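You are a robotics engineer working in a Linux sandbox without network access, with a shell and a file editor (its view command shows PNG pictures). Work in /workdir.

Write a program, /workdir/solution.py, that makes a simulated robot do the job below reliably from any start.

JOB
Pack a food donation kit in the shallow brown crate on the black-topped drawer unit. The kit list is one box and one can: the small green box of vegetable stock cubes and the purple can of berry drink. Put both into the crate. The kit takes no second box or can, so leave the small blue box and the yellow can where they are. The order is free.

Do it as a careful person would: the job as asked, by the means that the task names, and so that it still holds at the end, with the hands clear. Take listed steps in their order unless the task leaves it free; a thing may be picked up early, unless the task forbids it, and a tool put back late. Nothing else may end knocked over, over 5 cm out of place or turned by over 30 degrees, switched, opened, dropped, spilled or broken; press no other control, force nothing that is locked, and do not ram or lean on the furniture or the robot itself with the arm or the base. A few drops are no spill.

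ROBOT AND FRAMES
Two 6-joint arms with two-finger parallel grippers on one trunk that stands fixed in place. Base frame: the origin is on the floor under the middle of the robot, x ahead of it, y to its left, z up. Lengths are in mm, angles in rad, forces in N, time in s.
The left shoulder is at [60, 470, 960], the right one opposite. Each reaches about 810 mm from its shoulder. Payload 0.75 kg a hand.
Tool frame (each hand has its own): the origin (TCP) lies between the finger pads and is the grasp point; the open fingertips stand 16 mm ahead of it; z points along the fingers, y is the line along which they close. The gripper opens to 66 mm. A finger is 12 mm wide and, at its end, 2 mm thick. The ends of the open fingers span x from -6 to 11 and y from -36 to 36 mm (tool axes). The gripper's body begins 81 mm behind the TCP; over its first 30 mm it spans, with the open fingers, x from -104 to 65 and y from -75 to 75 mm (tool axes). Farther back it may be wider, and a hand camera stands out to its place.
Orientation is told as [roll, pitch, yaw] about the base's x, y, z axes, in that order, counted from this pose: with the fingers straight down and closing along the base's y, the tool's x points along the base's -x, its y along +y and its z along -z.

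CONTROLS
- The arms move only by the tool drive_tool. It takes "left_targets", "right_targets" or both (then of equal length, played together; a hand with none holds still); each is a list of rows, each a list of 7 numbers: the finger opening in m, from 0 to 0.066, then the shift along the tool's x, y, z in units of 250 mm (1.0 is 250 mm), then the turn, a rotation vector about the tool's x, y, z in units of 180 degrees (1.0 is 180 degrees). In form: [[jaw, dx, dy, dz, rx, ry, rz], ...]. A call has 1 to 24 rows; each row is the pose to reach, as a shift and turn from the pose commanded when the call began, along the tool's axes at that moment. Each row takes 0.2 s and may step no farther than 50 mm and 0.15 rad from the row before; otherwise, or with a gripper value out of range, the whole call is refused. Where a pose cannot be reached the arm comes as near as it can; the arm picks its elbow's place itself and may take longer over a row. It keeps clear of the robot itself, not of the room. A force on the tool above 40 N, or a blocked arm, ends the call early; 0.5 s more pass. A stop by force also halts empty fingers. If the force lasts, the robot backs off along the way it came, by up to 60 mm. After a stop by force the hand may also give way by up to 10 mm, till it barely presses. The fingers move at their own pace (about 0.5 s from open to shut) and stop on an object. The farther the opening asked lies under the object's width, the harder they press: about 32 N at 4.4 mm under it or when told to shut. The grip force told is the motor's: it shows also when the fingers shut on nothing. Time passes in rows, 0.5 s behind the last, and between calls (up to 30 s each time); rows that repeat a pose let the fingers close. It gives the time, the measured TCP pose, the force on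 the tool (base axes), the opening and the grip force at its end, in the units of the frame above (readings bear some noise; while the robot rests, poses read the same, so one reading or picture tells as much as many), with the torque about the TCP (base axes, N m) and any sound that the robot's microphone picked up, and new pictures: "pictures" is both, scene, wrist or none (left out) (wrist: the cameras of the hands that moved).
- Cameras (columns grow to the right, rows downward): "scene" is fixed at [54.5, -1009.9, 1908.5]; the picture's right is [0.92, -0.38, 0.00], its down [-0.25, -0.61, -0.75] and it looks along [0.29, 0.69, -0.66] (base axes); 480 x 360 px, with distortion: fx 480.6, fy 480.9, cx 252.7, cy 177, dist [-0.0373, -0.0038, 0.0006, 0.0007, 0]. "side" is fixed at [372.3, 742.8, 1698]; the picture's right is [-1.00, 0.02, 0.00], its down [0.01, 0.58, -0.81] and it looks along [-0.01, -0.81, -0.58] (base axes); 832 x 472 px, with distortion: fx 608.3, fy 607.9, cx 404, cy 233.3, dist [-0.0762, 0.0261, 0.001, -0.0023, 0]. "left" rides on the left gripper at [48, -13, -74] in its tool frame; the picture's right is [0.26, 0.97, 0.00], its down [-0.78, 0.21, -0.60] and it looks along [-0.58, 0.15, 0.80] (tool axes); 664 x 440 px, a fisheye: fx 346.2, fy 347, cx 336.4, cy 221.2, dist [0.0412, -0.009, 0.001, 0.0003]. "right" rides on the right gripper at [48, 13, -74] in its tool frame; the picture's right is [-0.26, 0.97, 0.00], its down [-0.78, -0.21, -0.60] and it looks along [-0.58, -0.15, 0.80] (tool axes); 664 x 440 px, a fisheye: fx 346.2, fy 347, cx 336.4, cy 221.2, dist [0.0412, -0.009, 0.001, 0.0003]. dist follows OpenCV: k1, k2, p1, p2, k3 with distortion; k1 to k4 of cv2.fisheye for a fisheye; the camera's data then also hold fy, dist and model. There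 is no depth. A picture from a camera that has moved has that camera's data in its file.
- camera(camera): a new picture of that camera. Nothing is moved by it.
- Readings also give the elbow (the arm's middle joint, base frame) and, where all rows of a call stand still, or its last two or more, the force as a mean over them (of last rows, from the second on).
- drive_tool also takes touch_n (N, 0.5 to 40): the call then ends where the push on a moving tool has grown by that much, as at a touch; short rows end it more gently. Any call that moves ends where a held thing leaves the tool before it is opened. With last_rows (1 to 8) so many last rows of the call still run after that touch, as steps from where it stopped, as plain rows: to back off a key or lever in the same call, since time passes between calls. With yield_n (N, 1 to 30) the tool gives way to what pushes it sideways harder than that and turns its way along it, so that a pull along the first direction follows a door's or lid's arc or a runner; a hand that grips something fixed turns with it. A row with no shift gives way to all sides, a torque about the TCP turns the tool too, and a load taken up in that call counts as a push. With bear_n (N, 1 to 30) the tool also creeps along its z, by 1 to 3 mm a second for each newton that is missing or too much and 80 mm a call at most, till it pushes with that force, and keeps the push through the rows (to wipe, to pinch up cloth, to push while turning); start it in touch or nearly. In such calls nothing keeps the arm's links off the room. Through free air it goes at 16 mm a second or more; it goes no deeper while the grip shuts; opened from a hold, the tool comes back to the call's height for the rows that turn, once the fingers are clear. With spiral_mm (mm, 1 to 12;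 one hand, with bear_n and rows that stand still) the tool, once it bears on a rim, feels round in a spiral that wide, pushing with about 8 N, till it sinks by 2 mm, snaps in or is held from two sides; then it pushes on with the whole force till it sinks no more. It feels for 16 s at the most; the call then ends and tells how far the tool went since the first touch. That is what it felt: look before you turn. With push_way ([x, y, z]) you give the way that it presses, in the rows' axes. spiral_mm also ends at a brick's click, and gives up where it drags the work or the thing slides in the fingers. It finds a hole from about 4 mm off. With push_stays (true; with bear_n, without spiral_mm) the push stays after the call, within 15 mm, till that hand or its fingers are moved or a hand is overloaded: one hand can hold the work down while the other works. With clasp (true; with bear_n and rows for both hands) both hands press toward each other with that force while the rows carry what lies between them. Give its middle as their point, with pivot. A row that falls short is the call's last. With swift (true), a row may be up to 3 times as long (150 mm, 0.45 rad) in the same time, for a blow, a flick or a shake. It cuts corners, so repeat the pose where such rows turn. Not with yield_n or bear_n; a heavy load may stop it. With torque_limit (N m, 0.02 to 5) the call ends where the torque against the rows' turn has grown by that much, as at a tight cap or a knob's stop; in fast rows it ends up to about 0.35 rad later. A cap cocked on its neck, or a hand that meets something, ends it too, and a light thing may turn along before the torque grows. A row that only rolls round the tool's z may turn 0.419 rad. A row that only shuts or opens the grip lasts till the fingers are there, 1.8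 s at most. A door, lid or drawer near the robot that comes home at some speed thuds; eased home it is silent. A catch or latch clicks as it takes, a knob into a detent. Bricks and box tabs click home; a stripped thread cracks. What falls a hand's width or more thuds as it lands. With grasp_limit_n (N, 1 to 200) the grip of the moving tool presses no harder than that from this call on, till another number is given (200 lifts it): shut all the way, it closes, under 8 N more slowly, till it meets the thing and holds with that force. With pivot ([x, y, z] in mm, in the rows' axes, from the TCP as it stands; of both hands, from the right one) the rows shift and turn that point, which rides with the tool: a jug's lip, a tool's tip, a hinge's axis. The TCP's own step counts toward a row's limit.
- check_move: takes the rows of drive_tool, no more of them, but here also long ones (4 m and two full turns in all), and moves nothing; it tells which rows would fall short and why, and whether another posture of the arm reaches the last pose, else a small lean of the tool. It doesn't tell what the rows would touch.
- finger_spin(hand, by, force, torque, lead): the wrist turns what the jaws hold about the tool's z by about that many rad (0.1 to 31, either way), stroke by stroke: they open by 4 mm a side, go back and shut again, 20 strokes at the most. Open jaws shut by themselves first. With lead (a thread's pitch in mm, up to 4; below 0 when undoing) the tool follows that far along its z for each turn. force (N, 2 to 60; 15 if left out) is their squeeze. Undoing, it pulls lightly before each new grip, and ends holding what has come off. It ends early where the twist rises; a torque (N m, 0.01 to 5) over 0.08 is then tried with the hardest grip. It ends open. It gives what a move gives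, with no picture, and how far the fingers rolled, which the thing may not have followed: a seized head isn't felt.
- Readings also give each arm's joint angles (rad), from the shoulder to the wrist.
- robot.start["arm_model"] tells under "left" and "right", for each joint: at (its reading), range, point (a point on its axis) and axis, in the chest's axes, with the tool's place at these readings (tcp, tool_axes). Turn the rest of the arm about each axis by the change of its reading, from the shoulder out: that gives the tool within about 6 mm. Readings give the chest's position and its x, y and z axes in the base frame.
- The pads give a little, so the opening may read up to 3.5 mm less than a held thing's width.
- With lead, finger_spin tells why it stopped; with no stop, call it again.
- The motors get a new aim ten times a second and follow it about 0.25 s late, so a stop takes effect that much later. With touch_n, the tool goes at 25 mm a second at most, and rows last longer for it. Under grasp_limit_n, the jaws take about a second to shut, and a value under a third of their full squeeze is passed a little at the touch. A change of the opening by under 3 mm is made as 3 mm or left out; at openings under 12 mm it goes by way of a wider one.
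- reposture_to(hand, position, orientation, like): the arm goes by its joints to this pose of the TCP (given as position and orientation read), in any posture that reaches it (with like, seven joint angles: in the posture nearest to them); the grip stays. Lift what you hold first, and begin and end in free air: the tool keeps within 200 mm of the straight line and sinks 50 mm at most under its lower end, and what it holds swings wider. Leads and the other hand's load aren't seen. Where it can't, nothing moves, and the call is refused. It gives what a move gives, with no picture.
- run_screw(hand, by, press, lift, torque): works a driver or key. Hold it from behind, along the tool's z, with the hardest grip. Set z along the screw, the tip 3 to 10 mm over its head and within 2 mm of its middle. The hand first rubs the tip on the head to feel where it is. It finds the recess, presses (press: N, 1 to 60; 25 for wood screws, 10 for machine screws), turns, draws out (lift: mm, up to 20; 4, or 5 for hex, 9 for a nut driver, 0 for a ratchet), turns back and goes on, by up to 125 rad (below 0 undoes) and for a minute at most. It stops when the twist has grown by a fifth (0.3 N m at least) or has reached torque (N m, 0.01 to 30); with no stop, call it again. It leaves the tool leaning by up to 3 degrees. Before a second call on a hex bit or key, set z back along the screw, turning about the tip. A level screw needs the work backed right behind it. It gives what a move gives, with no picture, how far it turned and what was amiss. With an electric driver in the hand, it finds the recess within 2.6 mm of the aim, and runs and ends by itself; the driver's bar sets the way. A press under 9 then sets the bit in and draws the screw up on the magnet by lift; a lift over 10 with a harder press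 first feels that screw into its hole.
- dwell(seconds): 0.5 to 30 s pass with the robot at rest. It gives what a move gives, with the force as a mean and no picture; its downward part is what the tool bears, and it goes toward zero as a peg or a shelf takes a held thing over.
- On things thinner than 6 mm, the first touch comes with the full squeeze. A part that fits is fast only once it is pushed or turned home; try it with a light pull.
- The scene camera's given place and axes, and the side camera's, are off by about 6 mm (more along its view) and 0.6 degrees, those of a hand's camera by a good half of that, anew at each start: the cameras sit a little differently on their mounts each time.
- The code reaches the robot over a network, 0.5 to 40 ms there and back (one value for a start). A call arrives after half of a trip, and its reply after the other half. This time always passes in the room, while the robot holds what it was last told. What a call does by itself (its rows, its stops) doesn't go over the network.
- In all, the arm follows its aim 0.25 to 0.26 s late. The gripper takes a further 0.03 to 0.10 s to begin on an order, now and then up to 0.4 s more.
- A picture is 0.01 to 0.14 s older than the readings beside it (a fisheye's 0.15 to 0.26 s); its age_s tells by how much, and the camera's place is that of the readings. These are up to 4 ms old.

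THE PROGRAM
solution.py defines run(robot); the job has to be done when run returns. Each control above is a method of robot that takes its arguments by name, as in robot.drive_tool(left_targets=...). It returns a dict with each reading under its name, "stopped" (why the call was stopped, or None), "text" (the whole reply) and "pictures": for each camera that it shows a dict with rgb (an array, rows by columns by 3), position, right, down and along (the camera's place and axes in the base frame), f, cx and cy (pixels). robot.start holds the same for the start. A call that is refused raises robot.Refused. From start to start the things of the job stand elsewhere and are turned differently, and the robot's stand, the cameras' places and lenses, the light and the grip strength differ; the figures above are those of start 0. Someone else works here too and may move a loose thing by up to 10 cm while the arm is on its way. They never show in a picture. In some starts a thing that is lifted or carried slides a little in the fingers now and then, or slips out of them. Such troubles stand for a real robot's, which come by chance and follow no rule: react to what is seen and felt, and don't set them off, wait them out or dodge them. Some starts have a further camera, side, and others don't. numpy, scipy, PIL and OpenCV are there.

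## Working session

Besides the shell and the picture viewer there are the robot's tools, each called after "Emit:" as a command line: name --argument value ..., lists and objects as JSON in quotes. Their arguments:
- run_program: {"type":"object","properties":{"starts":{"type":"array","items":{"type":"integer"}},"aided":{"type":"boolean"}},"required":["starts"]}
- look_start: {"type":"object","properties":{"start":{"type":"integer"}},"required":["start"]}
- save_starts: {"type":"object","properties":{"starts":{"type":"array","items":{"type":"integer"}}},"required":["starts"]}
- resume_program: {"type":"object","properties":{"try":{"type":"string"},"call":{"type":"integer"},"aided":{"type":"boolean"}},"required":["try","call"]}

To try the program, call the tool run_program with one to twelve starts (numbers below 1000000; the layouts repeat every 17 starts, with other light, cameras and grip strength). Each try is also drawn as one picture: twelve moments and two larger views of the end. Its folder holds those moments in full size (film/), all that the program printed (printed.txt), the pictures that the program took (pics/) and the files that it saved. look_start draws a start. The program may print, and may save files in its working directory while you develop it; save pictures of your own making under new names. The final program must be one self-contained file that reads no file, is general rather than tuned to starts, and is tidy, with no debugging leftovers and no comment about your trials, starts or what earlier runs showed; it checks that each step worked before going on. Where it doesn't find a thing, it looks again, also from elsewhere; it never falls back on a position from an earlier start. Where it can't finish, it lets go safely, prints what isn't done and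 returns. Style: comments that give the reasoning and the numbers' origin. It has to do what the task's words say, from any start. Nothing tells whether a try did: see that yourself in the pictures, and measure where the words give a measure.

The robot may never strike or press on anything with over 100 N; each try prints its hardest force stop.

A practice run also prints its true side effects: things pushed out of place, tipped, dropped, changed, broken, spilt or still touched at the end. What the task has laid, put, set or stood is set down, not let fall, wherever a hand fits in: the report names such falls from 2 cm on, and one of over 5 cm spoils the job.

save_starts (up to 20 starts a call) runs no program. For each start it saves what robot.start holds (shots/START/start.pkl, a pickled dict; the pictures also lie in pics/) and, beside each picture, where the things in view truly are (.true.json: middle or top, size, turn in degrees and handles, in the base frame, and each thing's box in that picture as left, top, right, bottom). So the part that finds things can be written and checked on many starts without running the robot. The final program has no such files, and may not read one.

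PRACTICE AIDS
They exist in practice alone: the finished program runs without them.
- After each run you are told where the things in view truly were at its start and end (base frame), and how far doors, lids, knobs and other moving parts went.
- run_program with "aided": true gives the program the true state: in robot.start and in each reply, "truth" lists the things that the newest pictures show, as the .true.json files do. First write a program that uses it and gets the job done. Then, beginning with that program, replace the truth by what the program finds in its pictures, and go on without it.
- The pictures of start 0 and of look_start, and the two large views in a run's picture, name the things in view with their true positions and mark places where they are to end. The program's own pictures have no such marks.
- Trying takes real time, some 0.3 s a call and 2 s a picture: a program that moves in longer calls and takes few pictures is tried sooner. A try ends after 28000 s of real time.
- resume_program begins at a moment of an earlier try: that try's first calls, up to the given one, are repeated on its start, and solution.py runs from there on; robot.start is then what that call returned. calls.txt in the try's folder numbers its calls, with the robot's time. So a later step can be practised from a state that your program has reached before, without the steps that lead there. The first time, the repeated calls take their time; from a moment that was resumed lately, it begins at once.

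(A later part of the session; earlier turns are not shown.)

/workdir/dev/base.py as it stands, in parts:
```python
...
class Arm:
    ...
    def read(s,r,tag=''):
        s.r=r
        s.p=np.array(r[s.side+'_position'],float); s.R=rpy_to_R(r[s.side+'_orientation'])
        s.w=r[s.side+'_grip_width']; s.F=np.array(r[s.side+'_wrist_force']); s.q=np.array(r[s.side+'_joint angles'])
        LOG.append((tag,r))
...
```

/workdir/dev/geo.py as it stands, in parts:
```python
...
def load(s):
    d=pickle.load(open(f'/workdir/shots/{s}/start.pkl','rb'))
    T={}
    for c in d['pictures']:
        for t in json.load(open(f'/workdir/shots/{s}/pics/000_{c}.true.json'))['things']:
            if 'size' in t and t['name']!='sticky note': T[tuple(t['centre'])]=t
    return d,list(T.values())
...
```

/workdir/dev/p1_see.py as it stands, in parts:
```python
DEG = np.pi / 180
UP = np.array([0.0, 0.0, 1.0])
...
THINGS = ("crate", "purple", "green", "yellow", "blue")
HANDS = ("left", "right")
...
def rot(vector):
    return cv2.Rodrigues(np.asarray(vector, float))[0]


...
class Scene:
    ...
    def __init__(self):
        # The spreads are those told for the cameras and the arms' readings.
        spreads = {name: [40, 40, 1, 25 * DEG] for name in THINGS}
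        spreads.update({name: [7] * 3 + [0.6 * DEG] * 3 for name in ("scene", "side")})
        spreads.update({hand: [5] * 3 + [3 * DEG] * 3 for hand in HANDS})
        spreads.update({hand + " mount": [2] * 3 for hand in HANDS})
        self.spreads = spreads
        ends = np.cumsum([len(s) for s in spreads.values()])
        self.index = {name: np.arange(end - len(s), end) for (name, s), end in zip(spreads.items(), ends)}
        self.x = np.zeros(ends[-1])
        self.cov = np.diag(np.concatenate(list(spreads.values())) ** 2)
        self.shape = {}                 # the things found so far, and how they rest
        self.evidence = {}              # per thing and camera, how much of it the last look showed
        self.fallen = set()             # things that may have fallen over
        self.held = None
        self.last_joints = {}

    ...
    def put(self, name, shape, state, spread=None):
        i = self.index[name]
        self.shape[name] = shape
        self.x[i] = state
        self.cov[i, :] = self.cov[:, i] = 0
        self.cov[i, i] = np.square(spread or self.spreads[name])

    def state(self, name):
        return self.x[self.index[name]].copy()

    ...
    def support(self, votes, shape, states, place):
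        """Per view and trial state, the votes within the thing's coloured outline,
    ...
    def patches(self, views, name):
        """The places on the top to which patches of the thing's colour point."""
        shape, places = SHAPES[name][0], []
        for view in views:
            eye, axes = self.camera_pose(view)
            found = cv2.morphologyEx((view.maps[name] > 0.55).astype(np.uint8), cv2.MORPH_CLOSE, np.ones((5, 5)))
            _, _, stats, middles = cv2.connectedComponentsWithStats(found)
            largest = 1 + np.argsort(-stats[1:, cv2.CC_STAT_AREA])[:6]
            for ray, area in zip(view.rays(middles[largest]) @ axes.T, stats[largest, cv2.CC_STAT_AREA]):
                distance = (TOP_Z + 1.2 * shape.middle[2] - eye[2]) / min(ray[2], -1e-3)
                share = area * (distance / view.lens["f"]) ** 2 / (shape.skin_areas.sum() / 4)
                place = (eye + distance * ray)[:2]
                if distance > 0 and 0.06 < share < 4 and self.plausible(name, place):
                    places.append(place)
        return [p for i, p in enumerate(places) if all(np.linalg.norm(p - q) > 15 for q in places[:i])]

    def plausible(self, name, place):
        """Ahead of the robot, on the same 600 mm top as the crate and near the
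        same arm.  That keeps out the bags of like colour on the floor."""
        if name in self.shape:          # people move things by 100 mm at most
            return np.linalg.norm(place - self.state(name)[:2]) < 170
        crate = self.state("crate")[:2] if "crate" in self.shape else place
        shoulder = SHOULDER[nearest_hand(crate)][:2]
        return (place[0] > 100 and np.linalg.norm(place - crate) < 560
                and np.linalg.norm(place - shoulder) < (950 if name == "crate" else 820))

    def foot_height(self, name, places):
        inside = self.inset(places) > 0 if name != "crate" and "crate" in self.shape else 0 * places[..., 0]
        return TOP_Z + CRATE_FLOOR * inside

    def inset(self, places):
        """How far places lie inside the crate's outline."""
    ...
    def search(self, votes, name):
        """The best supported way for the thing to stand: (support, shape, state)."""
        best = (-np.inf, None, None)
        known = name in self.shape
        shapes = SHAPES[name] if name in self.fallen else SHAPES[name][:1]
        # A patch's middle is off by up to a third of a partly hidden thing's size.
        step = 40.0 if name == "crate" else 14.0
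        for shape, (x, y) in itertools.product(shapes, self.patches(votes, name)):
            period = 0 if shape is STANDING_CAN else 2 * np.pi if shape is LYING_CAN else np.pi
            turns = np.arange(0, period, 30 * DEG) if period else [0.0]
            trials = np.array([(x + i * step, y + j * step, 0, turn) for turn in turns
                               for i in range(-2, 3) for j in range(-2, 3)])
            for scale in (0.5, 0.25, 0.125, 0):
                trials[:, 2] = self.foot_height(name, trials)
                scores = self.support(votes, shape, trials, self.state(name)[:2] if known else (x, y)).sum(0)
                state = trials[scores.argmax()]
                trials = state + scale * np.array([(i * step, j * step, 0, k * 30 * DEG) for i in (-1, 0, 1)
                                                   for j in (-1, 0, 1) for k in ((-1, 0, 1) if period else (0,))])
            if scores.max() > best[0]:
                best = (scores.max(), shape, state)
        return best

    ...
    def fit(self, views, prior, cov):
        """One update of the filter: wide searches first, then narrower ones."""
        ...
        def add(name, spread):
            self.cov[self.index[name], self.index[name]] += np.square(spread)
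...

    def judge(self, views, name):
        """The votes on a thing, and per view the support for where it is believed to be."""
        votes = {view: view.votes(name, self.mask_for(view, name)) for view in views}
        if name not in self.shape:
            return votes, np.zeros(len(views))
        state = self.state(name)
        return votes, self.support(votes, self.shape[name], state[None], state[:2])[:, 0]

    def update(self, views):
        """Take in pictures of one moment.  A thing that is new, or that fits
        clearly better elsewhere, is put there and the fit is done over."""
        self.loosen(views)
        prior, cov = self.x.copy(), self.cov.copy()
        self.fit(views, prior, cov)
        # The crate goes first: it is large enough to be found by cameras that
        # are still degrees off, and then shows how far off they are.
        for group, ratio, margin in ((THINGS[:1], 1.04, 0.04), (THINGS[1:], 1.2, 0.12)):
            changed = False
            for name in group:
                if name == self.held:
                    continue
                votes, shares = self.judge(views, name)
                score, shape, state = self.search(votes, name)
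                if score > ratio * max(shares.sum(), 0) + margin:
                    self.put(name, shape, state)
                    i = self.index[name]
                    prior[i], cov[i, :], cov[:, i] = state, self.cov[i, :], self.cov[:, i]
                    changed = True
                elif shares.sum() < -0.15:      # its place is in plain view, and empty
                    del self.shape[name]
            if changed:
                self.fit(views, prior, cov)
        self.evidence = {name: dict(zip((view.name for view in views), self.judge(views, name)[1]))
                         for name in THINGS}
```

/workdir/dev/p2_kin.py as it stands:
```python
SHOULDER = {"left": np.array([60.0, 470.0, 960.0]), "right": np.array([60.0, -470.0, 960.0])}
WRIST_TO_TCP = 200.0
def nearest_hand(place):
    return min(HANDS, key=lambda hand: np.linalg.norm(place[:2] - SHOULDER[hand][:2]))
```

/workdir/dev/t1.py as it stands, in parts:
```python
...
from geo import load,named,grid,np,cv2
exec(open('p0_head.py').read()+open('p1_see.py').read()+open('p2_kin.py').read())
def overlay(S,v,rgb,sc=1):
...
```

View /workdir/dev/rp5.png

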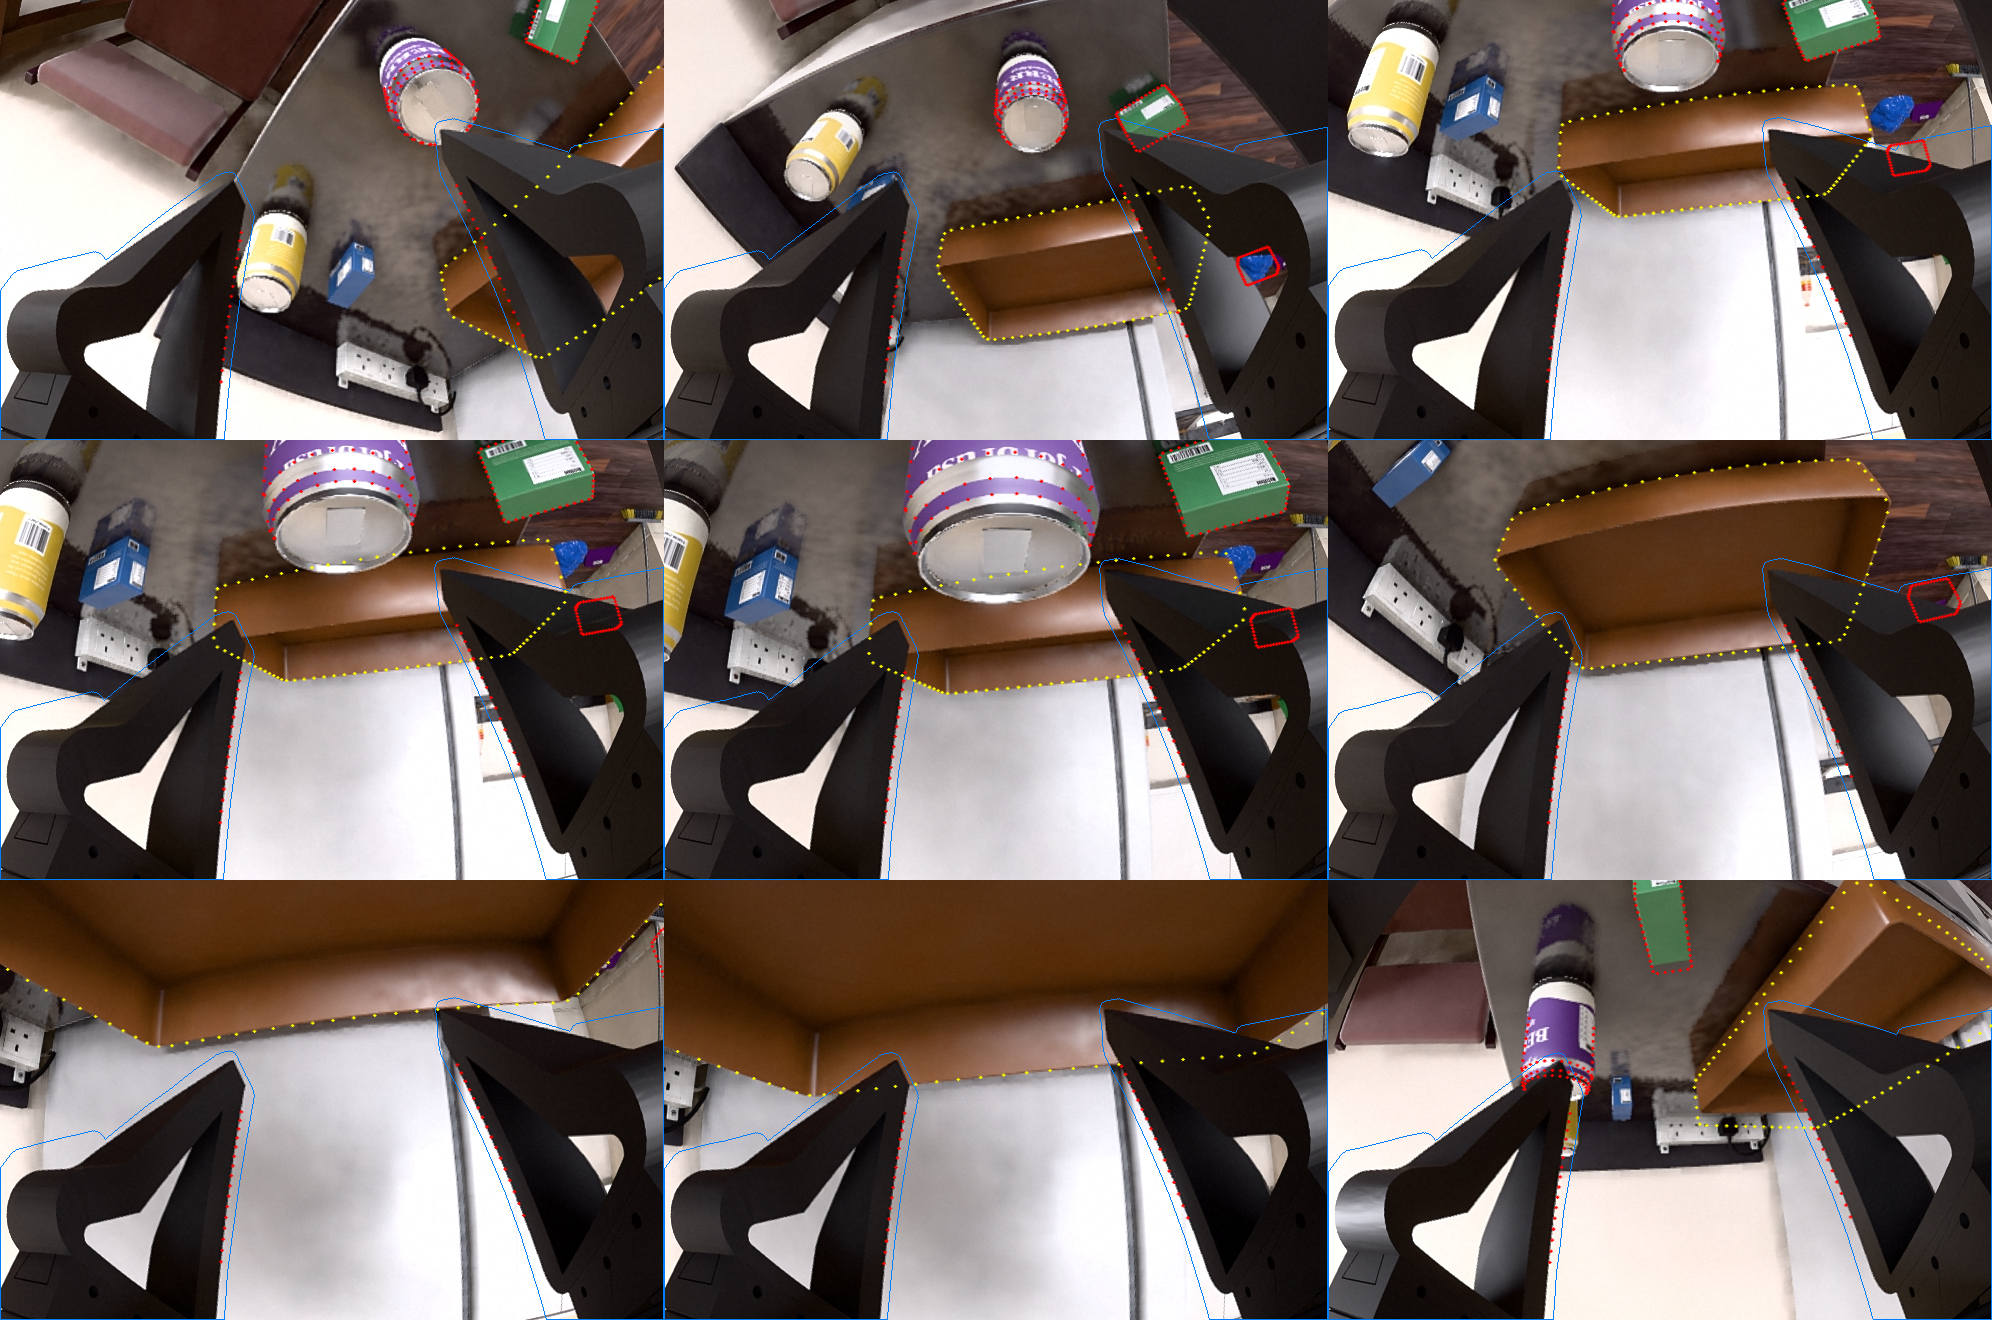

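```bash
cd /workdir/dev; python - <<'EOF'
s=open('p1_see.py').read()
def sub(a,b,new):
    global s
    i=s.index(a); j=s.index(b,i) if b else len(s)
    s=s[:i]+new+s[j:]
sub("    def plausible(self","    def foot_height",'''    def plausible(self, name, place):
        if name in self.confirmed:      # people move things by 100 mm at most
            return np.linalg.norm(place - self.state(name)[:2]) < 170
        # Ahead of the robot, near an arm, and on the same 600 mm top as the crate.
        if place[0] < 100 or min(np.linalg.norm(place - s[:2]) for s in SHOULDER.values()) > 950:
            return False
        return name == "crate" or "crate" not in self.shape or np.linalg.norm(place - self.state("crate")[:2]) < 550

    @staticmethod
    def rating(shares):
        """The sum over the views, with the second best counted twice: a bag of
        like colour on the floor matches a place on the top from one viewpoint only."""
        return shares.sum(0) + (np.sort(shares, 0)[-2] if len(shares) > 1 else 0)

''')
s=s.replace("        known = name in self.shape\n","")
s=s.replace("scores = self.support(votes, shape, trials, self.state(name)[:2] if known else (x, y)).sum(0)",
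"place = self.state(name)[:2] if name in self.confirmed else (x, y)\n                scores = self.rating(self.support(votes, shape, trials, place))")
s=s.replace("        self.fallen = set() ","        self.confirmed = set()          # things that two cameras have shown at one place\n        self.fallen = set() ")
sub("        for view in views:\n            if view.name in HANDS:      # play","    def judge",'''        for view in views:
            if view.name in HANDS:
                joints = np.array(view.readings[view.name + "_joint angles"])
                change = joints - self.last_joints.get(view.name, joints)
                self.last_joints[view.name] = joints
                # Most of a hand's error arises before its last joint and doesn't roll with it.
                i, carry = self.index[view.name], np.eye(len(self.x))
                carry[np.ix_(i, i)] = np.kron(np.eye(2), rot(-ROLL_SIGN * change[-1] * UP))
                self.x, self.cov = carry @ self.x, carry @ self.cov @ carry.T
                # Play in the joints, and sag that changes with posture.
                moved = min(np.linalg.norm(change), 1.5)
                add(view.name, [1 + 4 * moved] * 3 + [(0.4 + 1.3 * moved) * DEG] * 3)

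''')
sub("        for group, ratio, margin in",None,'''        for group, ratio, margin in ((THINGS[:1], 1.04, 0.04), (THINGS[1:], 1.2, 0.15)):
            changed = False
            for name in group:
                # A hand's camera shows too little of the crate to tell that it has moved.
                judges = [view for view in views if not (name == "crate" and name in self.confirmed
                                                         and view.name in HANDS)]
                if name == self.held or not judges:
                    continue
                votes, shares = self.judge(judges, name)
                score, shape, state = self.search(votes, name)
                if score > ratio * max(self.rating(shares), 0) + margin:
                    self.put(name, shape, state)
                    i = self.index[name]
                    prior[i], cov[i, :], cov[:, i] = state, self.cov[i, :], self.cov[:, i]
                    changed = True
                elif shares.sum() < -0.2:       # its place is in plain view, and empty
                    self.forget(name)
            if changed:
                self.fit(views, prior, cov)
        for name in THINGS:
            shares = self.judge(views, name)[1]
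            self.evidence[name] = dict(zip((view.name for view in views), shares))
            if np.sum(shares > 0.1) > 1:
                self.confirmed.add(name)
''')
s=s.replace('''    def state(self, name):''','''    def forget(self, name):
        self.shape.pop(name, None)
        self.confirmed.discard(name)

    def state(self, name):''')
open('p1_see.py','w').write(s)
EOF
echo "ROLL_SIGN=1" >> p2_kin.py
python - <<'EOF'
import pickle,numpy as np
d=pickle.load(open('/workdir/shots/0/start.pkl','rb')); m=d['arm_model']
for h in m:
    print(h,{k:v for k,v in m[h].items() if k!='joints'} if isinstance(m[h],dict) else '', )
    for j in (m[h]['joints'] if 'joints' in m[h] else []): print(j)
EOF
python rp.py "[3,5,6,7,15,16]" | cut -c1-150
```

```text
left {'at': [-0.00192, -0.33545, 0.0, 1.5804, 0.0007, 1.90468, -0.00384], 'range': [[-3.05433, 3.05433], [-1.81514, 1.22173], [0.0, 0.0], [0.03491, 3.10669], [-3.05433, 3.05433], [-1.8326, 2.19911], [-3.05433, 3.05433]], 'point': [[60.0, 470.0, -48.1], [60.0, 470.0, 0.0], [60.0, 470.0, 0.0], [17.5, 469.9, 302.9], [206.9, 470.3, 366.9], [301.7, 470.5, 398.9], [300.8, 470.4, 294.2]], 'axis': [[0.0, 0.0, -1.0], [-0.0019, 1.0, 0.0], [0.0, 0.0, 0.0], [-0.0019, 1.0, 0.0], [-0.9474, -0.0018, -0.3201], [-0.0017, 1.0, -0.0007], [0.0081, 0.0007, 1.0]], 'slides': [False, False, False, False, False, False, False], 'tcp': [300.1, 470.3, 199.2], 'tool_axes': [[-1.0, 0.0014, 0.0073], [0.0014, 1.0, -0.0007], [-0.0073, -0.0007, -1.0]]}
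right {'at': [0.85224, -0.0672, 0.0, 1.30132, 0.00017, 1.91707, 0.85155], 'range': [[-3.05433, 3.05433], [-1.81514, 1.22173], [0.0, 0.0], [0.03491, 3.10669], [-3.05433, 3.05433], [-1.8326, 2.19911], [-3.05433, 3.05433]], 'point': [[60.0, -470.0, -48.0], [60.0, -470.0, 0.0], [60.0, -470.0, 0.0], [85.8, -440.4, 303.3], [210.1, -298.3, 369.4], [272.2, -227.3, 402.4], [271.6, -228.0, 297.7]], 'axis': [[0.0, 0.0, 1.0], [-0.7528, 0.6583, 0.0], [0.0, 0.0, 0.0], [-0.7528, 0.6583, 0.0], [0.6213, 0.7105, 0.3304], [-0.7528, 0.6582, 0.0002], [-0.0065, -0.0071, -1.0]], 'slides': [False, False, False, False, False, False, False], 'tcp': [271.0, -228.7, 202.7], 'tool_axes': [[-1.0, 0.0001, 0.0057], [0.0, 1.0, -0.0071], [-0.0057, -0.0071, -1.0]]}
start 3
start   c:  11 -11   1d(1.4) p:   5  -9(0.4) g:   5 -10   2d(2.0) y:   9 -12(0.8) b:  11 -10   0d(1.4) [ 2. -1. -3.] [-2.7  0.1  1.8] [-3.8 -0.2  0.3]
survey  c:   8  -9  -1d(1.8) p:   4  -8(0.8) g:   4  -8   1d(1.7) y:   7 -10(1.7) b:   6  -9   0d(0.9) [ 4.  3. -3.] [-2.7 -2.7  2.7] [-4.2 -0.1  0.4]
can100  c:   9  -6  -1d(0.5) p:   5  -7(0.1) g:   6  -5   0d(0.5) y:   8  -9(0.0) b:   7  -8  -1d(0.5) [-1.  2. -9.] [-2.  -2.6  5. ] [-4.3 -0.2  0.3]
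can45   c:   9  -4  -1d(0.4) p:   4  -8(0.2) g:   5  -4   1d(1.0) y:   8  -8(0.0) b:   7  -8  -1d(0.5) [ -0.   1. -10.] [-1.7 -2.8  5.5] [-4.3 -0.2  0
can0    c:   9  -3  -1d(0.3) p:   3  -8(0.2) g:   5  -4   1d(1.0) y:   8  -8(0.0) b:   7  -9  -1d(0.6) [ -0.   0. -10.] [-1.5 -2.9  5.7] [-4.3 -0.2  0
crate1  c:   8  -4  -1d(1.0) p:   3  -7(0.0) g:   5  -3   1d(0.0) y:   7  -9(0.6) b:   6  -6  -1d(0.8) [-3.  0. -6.] [-2.4 -2.3  4.2] [-4.3 -0.2  0.3]
crate2  c:   8  -5  -0d(1.3) p:   5  -7(0.4) g:   5  -3   2d(1.0) y:   8  -8(0.7) b:   6  -6  -0d(0.6) [-3. -1. -6.] [-1.7 -2.5  4. ] [-4.3 -0.2  0.3]
crate3  c:   8  -5  -0d(0.3) p:   5  -7(0.0) g:   5  -3   2d(0.0) y:   8  -7(0.0) b:   6  -6  -0d(0.0) [-4. -2. -7.] [-1.8 -2.8  4.2] [-4.3 -0.2  0.3]
box     c:   7  -4  -1d(1.5) p:   4  -5(0.4) g:   3  -3  -0d(1.6) y:   6  -5(0.7) b:   4  -5  -0d(0.2) [ -4.  -1. -12.] [ 1.8 -3.6  4.8] [-4.3 -0.2  0
start 5
start   c:   5  -8  -0d(1.5) p:  -1  -3(0.4) g:   1  -5  -0d(1.4) y:  -2  -8(0.9) b:  -0  -9  -1d(1.4) [-1. -2. -3.] [ 3.5 -1.4 -3.4] [ 4.2 -1.1 -1.1]
survey  c:   5  -7  -0d(2.1) p:  -1  -3(0.7) g:   1  -3  -0d(1.5) y:  -2  -8(1.2) b:  -0  -7  -1d(0.8) [ 2. -3. -4.] [ 3.   1.2 -3.7] [ 4.1 -1.  -1.1]
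can100  c:   5  -5  -0d(0.6) p:  -1  -4(0.2) g:   1  -2  -1d(0.6) y:  -2  -8(0.7) b:  -0  -8  -1d(0.7) [ 2. -4. -5.] [ 2.3  1.  -6.7] [ 4.3 -1.1 -1.2]
can45   c:   6  -5  -1d(0.5) p:  -1  -4(0.3) g:   1  -1  -1d(0.7) y:  -1  -9(0.7) b:  -0  -8  -1d(0.6) [ 2. -3. -4.] [ 1.9  0.9 -7. ] [ 4.4 -1.1 -1.2]
can0    c:   7  -5  -1d(0.4) p:  -1  -4(0.3) g:   1  -1  -0d(0.7) y:  -1 -10(0.3) b:  -1  -9  -1d(0.6) [ 3. -2. -4.] [ 1.7  0.8 -7.1] [ 4.4 -1.  -1.2]
crate1  c:   6  -6  -0d(1.1) p:  -1  -4(0.0) g:   1  -1  -0d(0.0) y:  -0  -9(0.0) b:  -0  -8  -1d(0.6) [ 0. -3. -2.] [ 3.4  1.4 -4.8] [ 4.4 -1.  -1.2]
crate2  c:   5  -7  -0d(1.5) p:  -0  -5(0.2) g:   1  -2  -1d(0.8) y:  -0 -10(0.0) b:   1  -8  -1d(0.2) [ 1. -2. -2.] [ 3.2  1.5 -5.9] [ 4.4 -1.  -1.2]
crate3  c:   5  -7  -1d(0.3) p:  -0  -5(0.0) g:   1  -2  -1d(0.0) y:  -0 -10(0.0) b:   1  -8  -1d(0.0) [ 0. -2. -2.] [ 3.1  1.2 -5.9] [ 4.4 -1.  -1.2]
box     c:   5  -7  -0d(2.0) p:  -0  -6(1.1) g:   1  -4  -1d(1.4) y:  -1 -10(1.0) b:  -0  -9  -1d(1.0) [-8.  1. -4.] [ 0.5 -3.3 -4.4] [ 4.4 -1.  -1.3]
start 6
start   c:   1  -1  -0d(1.7) p:  -1   2(0.3) g:  -0   2  -1d(1.5) y:  -1  -2(0.3) b:  -1  -0  -0d(1.8) [ 1. -0. -1.] [ 0.6  0.7 -5.3] [ 0.6  0.6 -0.2]
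survey  c:   1  -0  -0d(1.9) p:  -1   1(0.7) g:   0   2  -0d(1.5) y:  -1  -3(0.7) b:   0   0   1d(1.6) [ 2.  1. -0.] [ 0.3  0.8 -5.2] [ 0.4  0.9 -0.1]
can100  c:   2   1  -1d(0.8) p:  -1   1(0.2) g:   0   3   0d(0.3) y:  -0  -3(0.9) b:  -0  -0  -0d(0.5) [ 2.  0. -2.] [ 0.1  0.9 -5.4] [ 0.3  1.  -0.2]
can45   c:   3   2  -1d(0.7) p:  -2   1(0.3) g:   0   3   1d(0.1) y:   0  -3(0.9) b:  -0  -0  -0d(0.5) [ 3.  1. -1.] [ 0.3  0.6 -5.4] [ 0.2  1.  -0.2]
can0    c:   2   1  -1d(0.6) p:  -2   2(0.2) g:   0   3   1d(0.0) y:   1  -3(0.6) b:  -0  -0  -1d(0.5) [ 3.  1. -1.] [ 0.3  0.7 -5.4] [ 0.2  1.  -0.2]
crate1  c:   2   1  -1d(1.0) p:  -2   2(0.0) g:   0   3   1d(0.0) y:   1  -3(0.0) b:  -0  -0  -1d(0.0) [2. 1. 1.] [ 0.2  0.6 -5. ] [ 0.2  1.  -0.2] 0.
crate2  c:   1   0   0d(1.4) p:  -2   1(0.4) g:   0   3  -1d(0.6) y:   1  -3(0.1) b:   1   0  -1d(1.0) [-1.  0. -0.] [ 0.1  1.2 -5.6] [ 0.2  1.  -0.3]
crate3  c:   1   0  -0d(0.4) p:  -2   1(0.0) g:   0   3  -1d(0.0) y:   1  -3(0.0) b:   1   0  -1d(0.0) [-1.  0.  0.] [ 0.2  1.3 -5.6] [ 0.2  1.  -0.3]
box     c:   0   1  -0d(1.8) p:  -3   2(0.4) g:  -1   4  -1d(1.4) y:  -1  -2(0.4) b:  -1   1   0d(1.1) [-1.  1. -9.] [-0.8  0.8 -4.6] [ 0.2  1.  -0.3]
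start 7
start   c:   1  -6   0d(2.3) p:  -3 -19(0.7) g:   0  -7  -2d(1.0) y:  -5 -16(0.3) b:  -2  -7   3d(0.8) [0. 1. 1.] [-0.   2.  -2.4] [-0.3  2.4  0.1] 0.
survey  c:   2  -9  -1d(1.6) p:  -2 -14(0.7) g:  -1 -11  -0d(1.7) y:  -2 -14(0.8) b:  -1  -8   3d(1.0) [-1.  1. -0.] [ 1.2  3.  -2.2] [-0.4  2.4 -0. ]
can100  c:   1  -9  -0d(0.0) p:  -3 -13(0.5) g:  -1 -11  -0d(0.0) y:  -1 -12(0.7) b:  -2 -10   1d(0.8) [-2. -4.  3.] [ 0.7  2.1 -4.1] [-0.1  2.4 -0.1]
can45   c:   1  -8  -0d(0.0) p:  -2 -13(0.4) g:  -1 -10  -0d(0.0) y:  -1 -11(0.7) b:  -3  -9   0d(0.8) [-1. -5.  4.] [ 0.5  1.8 -4. ] [ 0.   2.4 -0.1]
can0    c:   1  -9  -0d(0.0) p:  -3 -12(0.3) g:  -1 -10  -0d(0.0) y:  -2 -11(0.6) b:  -3  -9   0d(0.8) [-2. -5.  5.] [ 0.5  1.6 -3.9] [ 0.1  2.4 -0.1]
crate1  c:   1  -8  -0d(0.8) p:  -3 -11(0.9) g:  -3  -7  -2d(0.5) y:  -3 -11(0.9) b:  -3 -10  -0d(0.0) [ 0. -7.  4.] [ 1.1  1.9 -2.3] [ 0.1  2.5 -0.1]
crate2  c:   0  -5   0d(1.4) p:  -3 -18(0.2) g:  -1  -7  -2d(0.9) y:  -3  -9(0.8) b:  -2  -8   2d(1.4) [ 5. -3.  2.] [ 1.   1.7 -3.6] [ 0.1  2.5 -0.1]
crate3  c:   0  -5   0d(0.4) p:  -4 -18(0.0) g:  -1  -7  -2d(-0.0) y:  -3  -9(0.0) b:  -2  -8   2d(0.3) [ 4. -3.  0.] [ 0.8  1.4 -3.6] [ 0.1  2.5 -0.1
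box     c:  -1 -11   0d(1.5) p:  -3 -13(0.9) g:  -2  -6  -1d(1.7) y:  -4  -7(1.1) b:  -2  -6   2d(1.6) [ 1.  1. -2.] [-0.2  2.4 -3.1] [ 0.1  2.5 -0. ]
start 15
start   c:   3  -7   0d(1.8) p:  -1  -7(1.1) g:  -2  -6   1d(2.0) y:   0  -7(1.2) b:  -0  -6   1d(1.3) [2. 1. 3.] [ 0.2 -4.7 -0.1] [-1.  -2.4  0.6] 0.
survey  c:   3  -8   0d(1.6) p:  -1  -6(0.9) g:  -2  -7  -0d(1.2) y:  -1  -8(1.2) b:   1  -6   1d(1.5) [1. 1. 3.] [ 4.3 -3.4 -0.4] [-1.2 -2.5  0.7] 0.
can100  c:   5  -6  -0d(0.7) p:   1  -5(0.1) g:   1  -5   1d(1.1) y:  -0  -8(1.0) b:   2  -6   1d(0.6) [-3. -0. -5.] [ 2.3 -3.2 -2.6] [-1.2 -2.5  0.5]
can45   c:   4  -6  -1d(0.6) p:   2  -6(0.2) g:   3  -3   0d(1.2) y:  -1  -8(1.0) b:   1  -7   1d(0.5) [-3. -1. -5.] [ 1.7 -3.3 -2.9] [-1.2 -2.6  0.5]
can0    c:   4  -6  -1d(0.5) p:   3  -7(0.2) g:   5  -3  -1d(1.2) y:  -1  -8(1.0) b:   1  -8   0d(0.4) [-2. -1. -5.] [ 1.6 -3.1 -3.1] [-1.3 -2.6  0.5]
crate1  c:   4  -6  -1d(1.1) p:   3  -7(0.0) g:   5  -3  -1d(0.0) y:   0  -9(0.8) b:   1  -7  -1d(0.6) [-3. -0. -2.] [ 3.4 -3.  -0.7] [-1.3 -2.6  0.5]
crate2  c:   6  -8  -1d(1.2) p:   2  -6(0.4) g:   2  -4  -1d(1.1) y:   1  -7(0.7) b:   2  -7  -0d(0.8) [-4.  2. -3.] [ 3.  -2.9 -2. ] [-1.3 -2.6  0.5]
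crate3  c:   6  -8  -1d(0.3) p:   2  -6(0.0) g:   2  -4  -1d(0.0) y:   1  -7(0.0) b:   2  -7  -0d(0.0) [-4.  2. -3.] [ 3.  -3.  -2.1] [-1.3 -2.6  0.5]
box     c:   6  -6  -0d(2.0) p:   1  -7(1.1) g:   2  -7  -1d(1.8) y:  -0  -7(1.6) b:   2  -7  -1d(1.0) [-1.  4. -5.] [-1.7 -4.8 -1.7] [-1.3 -2.6  0.5]
start 16
start   c:   3   3   1d(1.7) p:   2   3(0.7) g:   2   1   1d(1.7) y:   6  -2(1.6) b:   3   1  -0d(1.3) [-0. -4.  1.] [0.8 4.3 3.2] [-3.5 -2.5  0.8] 0.
survey  c:   2   3   1d(2.3) p:   3   2(0.8) g:   2   0   0d(1.7) y:   5  -2(1.6) b:   2   1  -1d(0.6) [ 2. -5.  1.] [-2.7  3.3  3.5] [-3.7 -2.7  0.8]
can100  c:   2   3   0d(0.8) p:   2   1(0.4) g:   2  -0   0d(1.1) y:   5  -3(0.2) b:   2  -1  -0d(0.7) [ 6. -6.  3.] [-2.3  2.9  6.2] [-3.7 -2.8  0.8]
can45   c:   2   4   0d(0.5) p:   1   4(0.8) g:   1   0   0d(1.1) y:   5  -3(0.0) b:   2  -1  -1d(0.7) [ 7. -7.  2.] [-1.7  2.5  6.5] [-3.7 -2.8  0.8]
can0    c:   2   5   0d(0.5) p:   1   4(0.8) g:   1  -0   0d(1.1) y:   5  -3(0.0) b:   2  -1  -0d(0.7) [ 8. -7.  3.] [-1.6  2.7  6.6] [-3.7 -2.8  0.8]
crate1  c:   2   3   0d(1.1) p:   0   4(0.0) g:   0   0   0d(0.0) y:   4  -3(0.4) b:   1  -1   0d(0.7) [ 3. -5.  4.] [-2.7  3.1  4.4] [-3.7 -2.8  0.8]
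crate2  c:   1   2   1d(1.6) p:   0   0(0.5) g:   0  -0   1d(0.6) y:   4  -4(0.1) b:   1  -2   0d(0.2) [ 5. -7.  6.] [-2.2  3.6  5.2] [-3.7 -2.8  0.8]
crate3  c:   0   1   1d(0.4) p:  -0   0(0.0) g:  -0  -1   1d(0.0) y:   4  -4(0.0) b:   0  -2   0d(0.0) [ 5. -7.  5.] [-2.4  3.1  5.2] [-3.7 -2.9  0.7]
box     c:   1   3   1d(1.3) p:   0   0(0.5) g:   0   0   0d(1.3) y:   4  -3(1.7) b:   1  -0  -0d(0.8) [-4. -1.  9.] [4.2 2.3 2.7] [-3.7 -2.9  0.7] 0.
```

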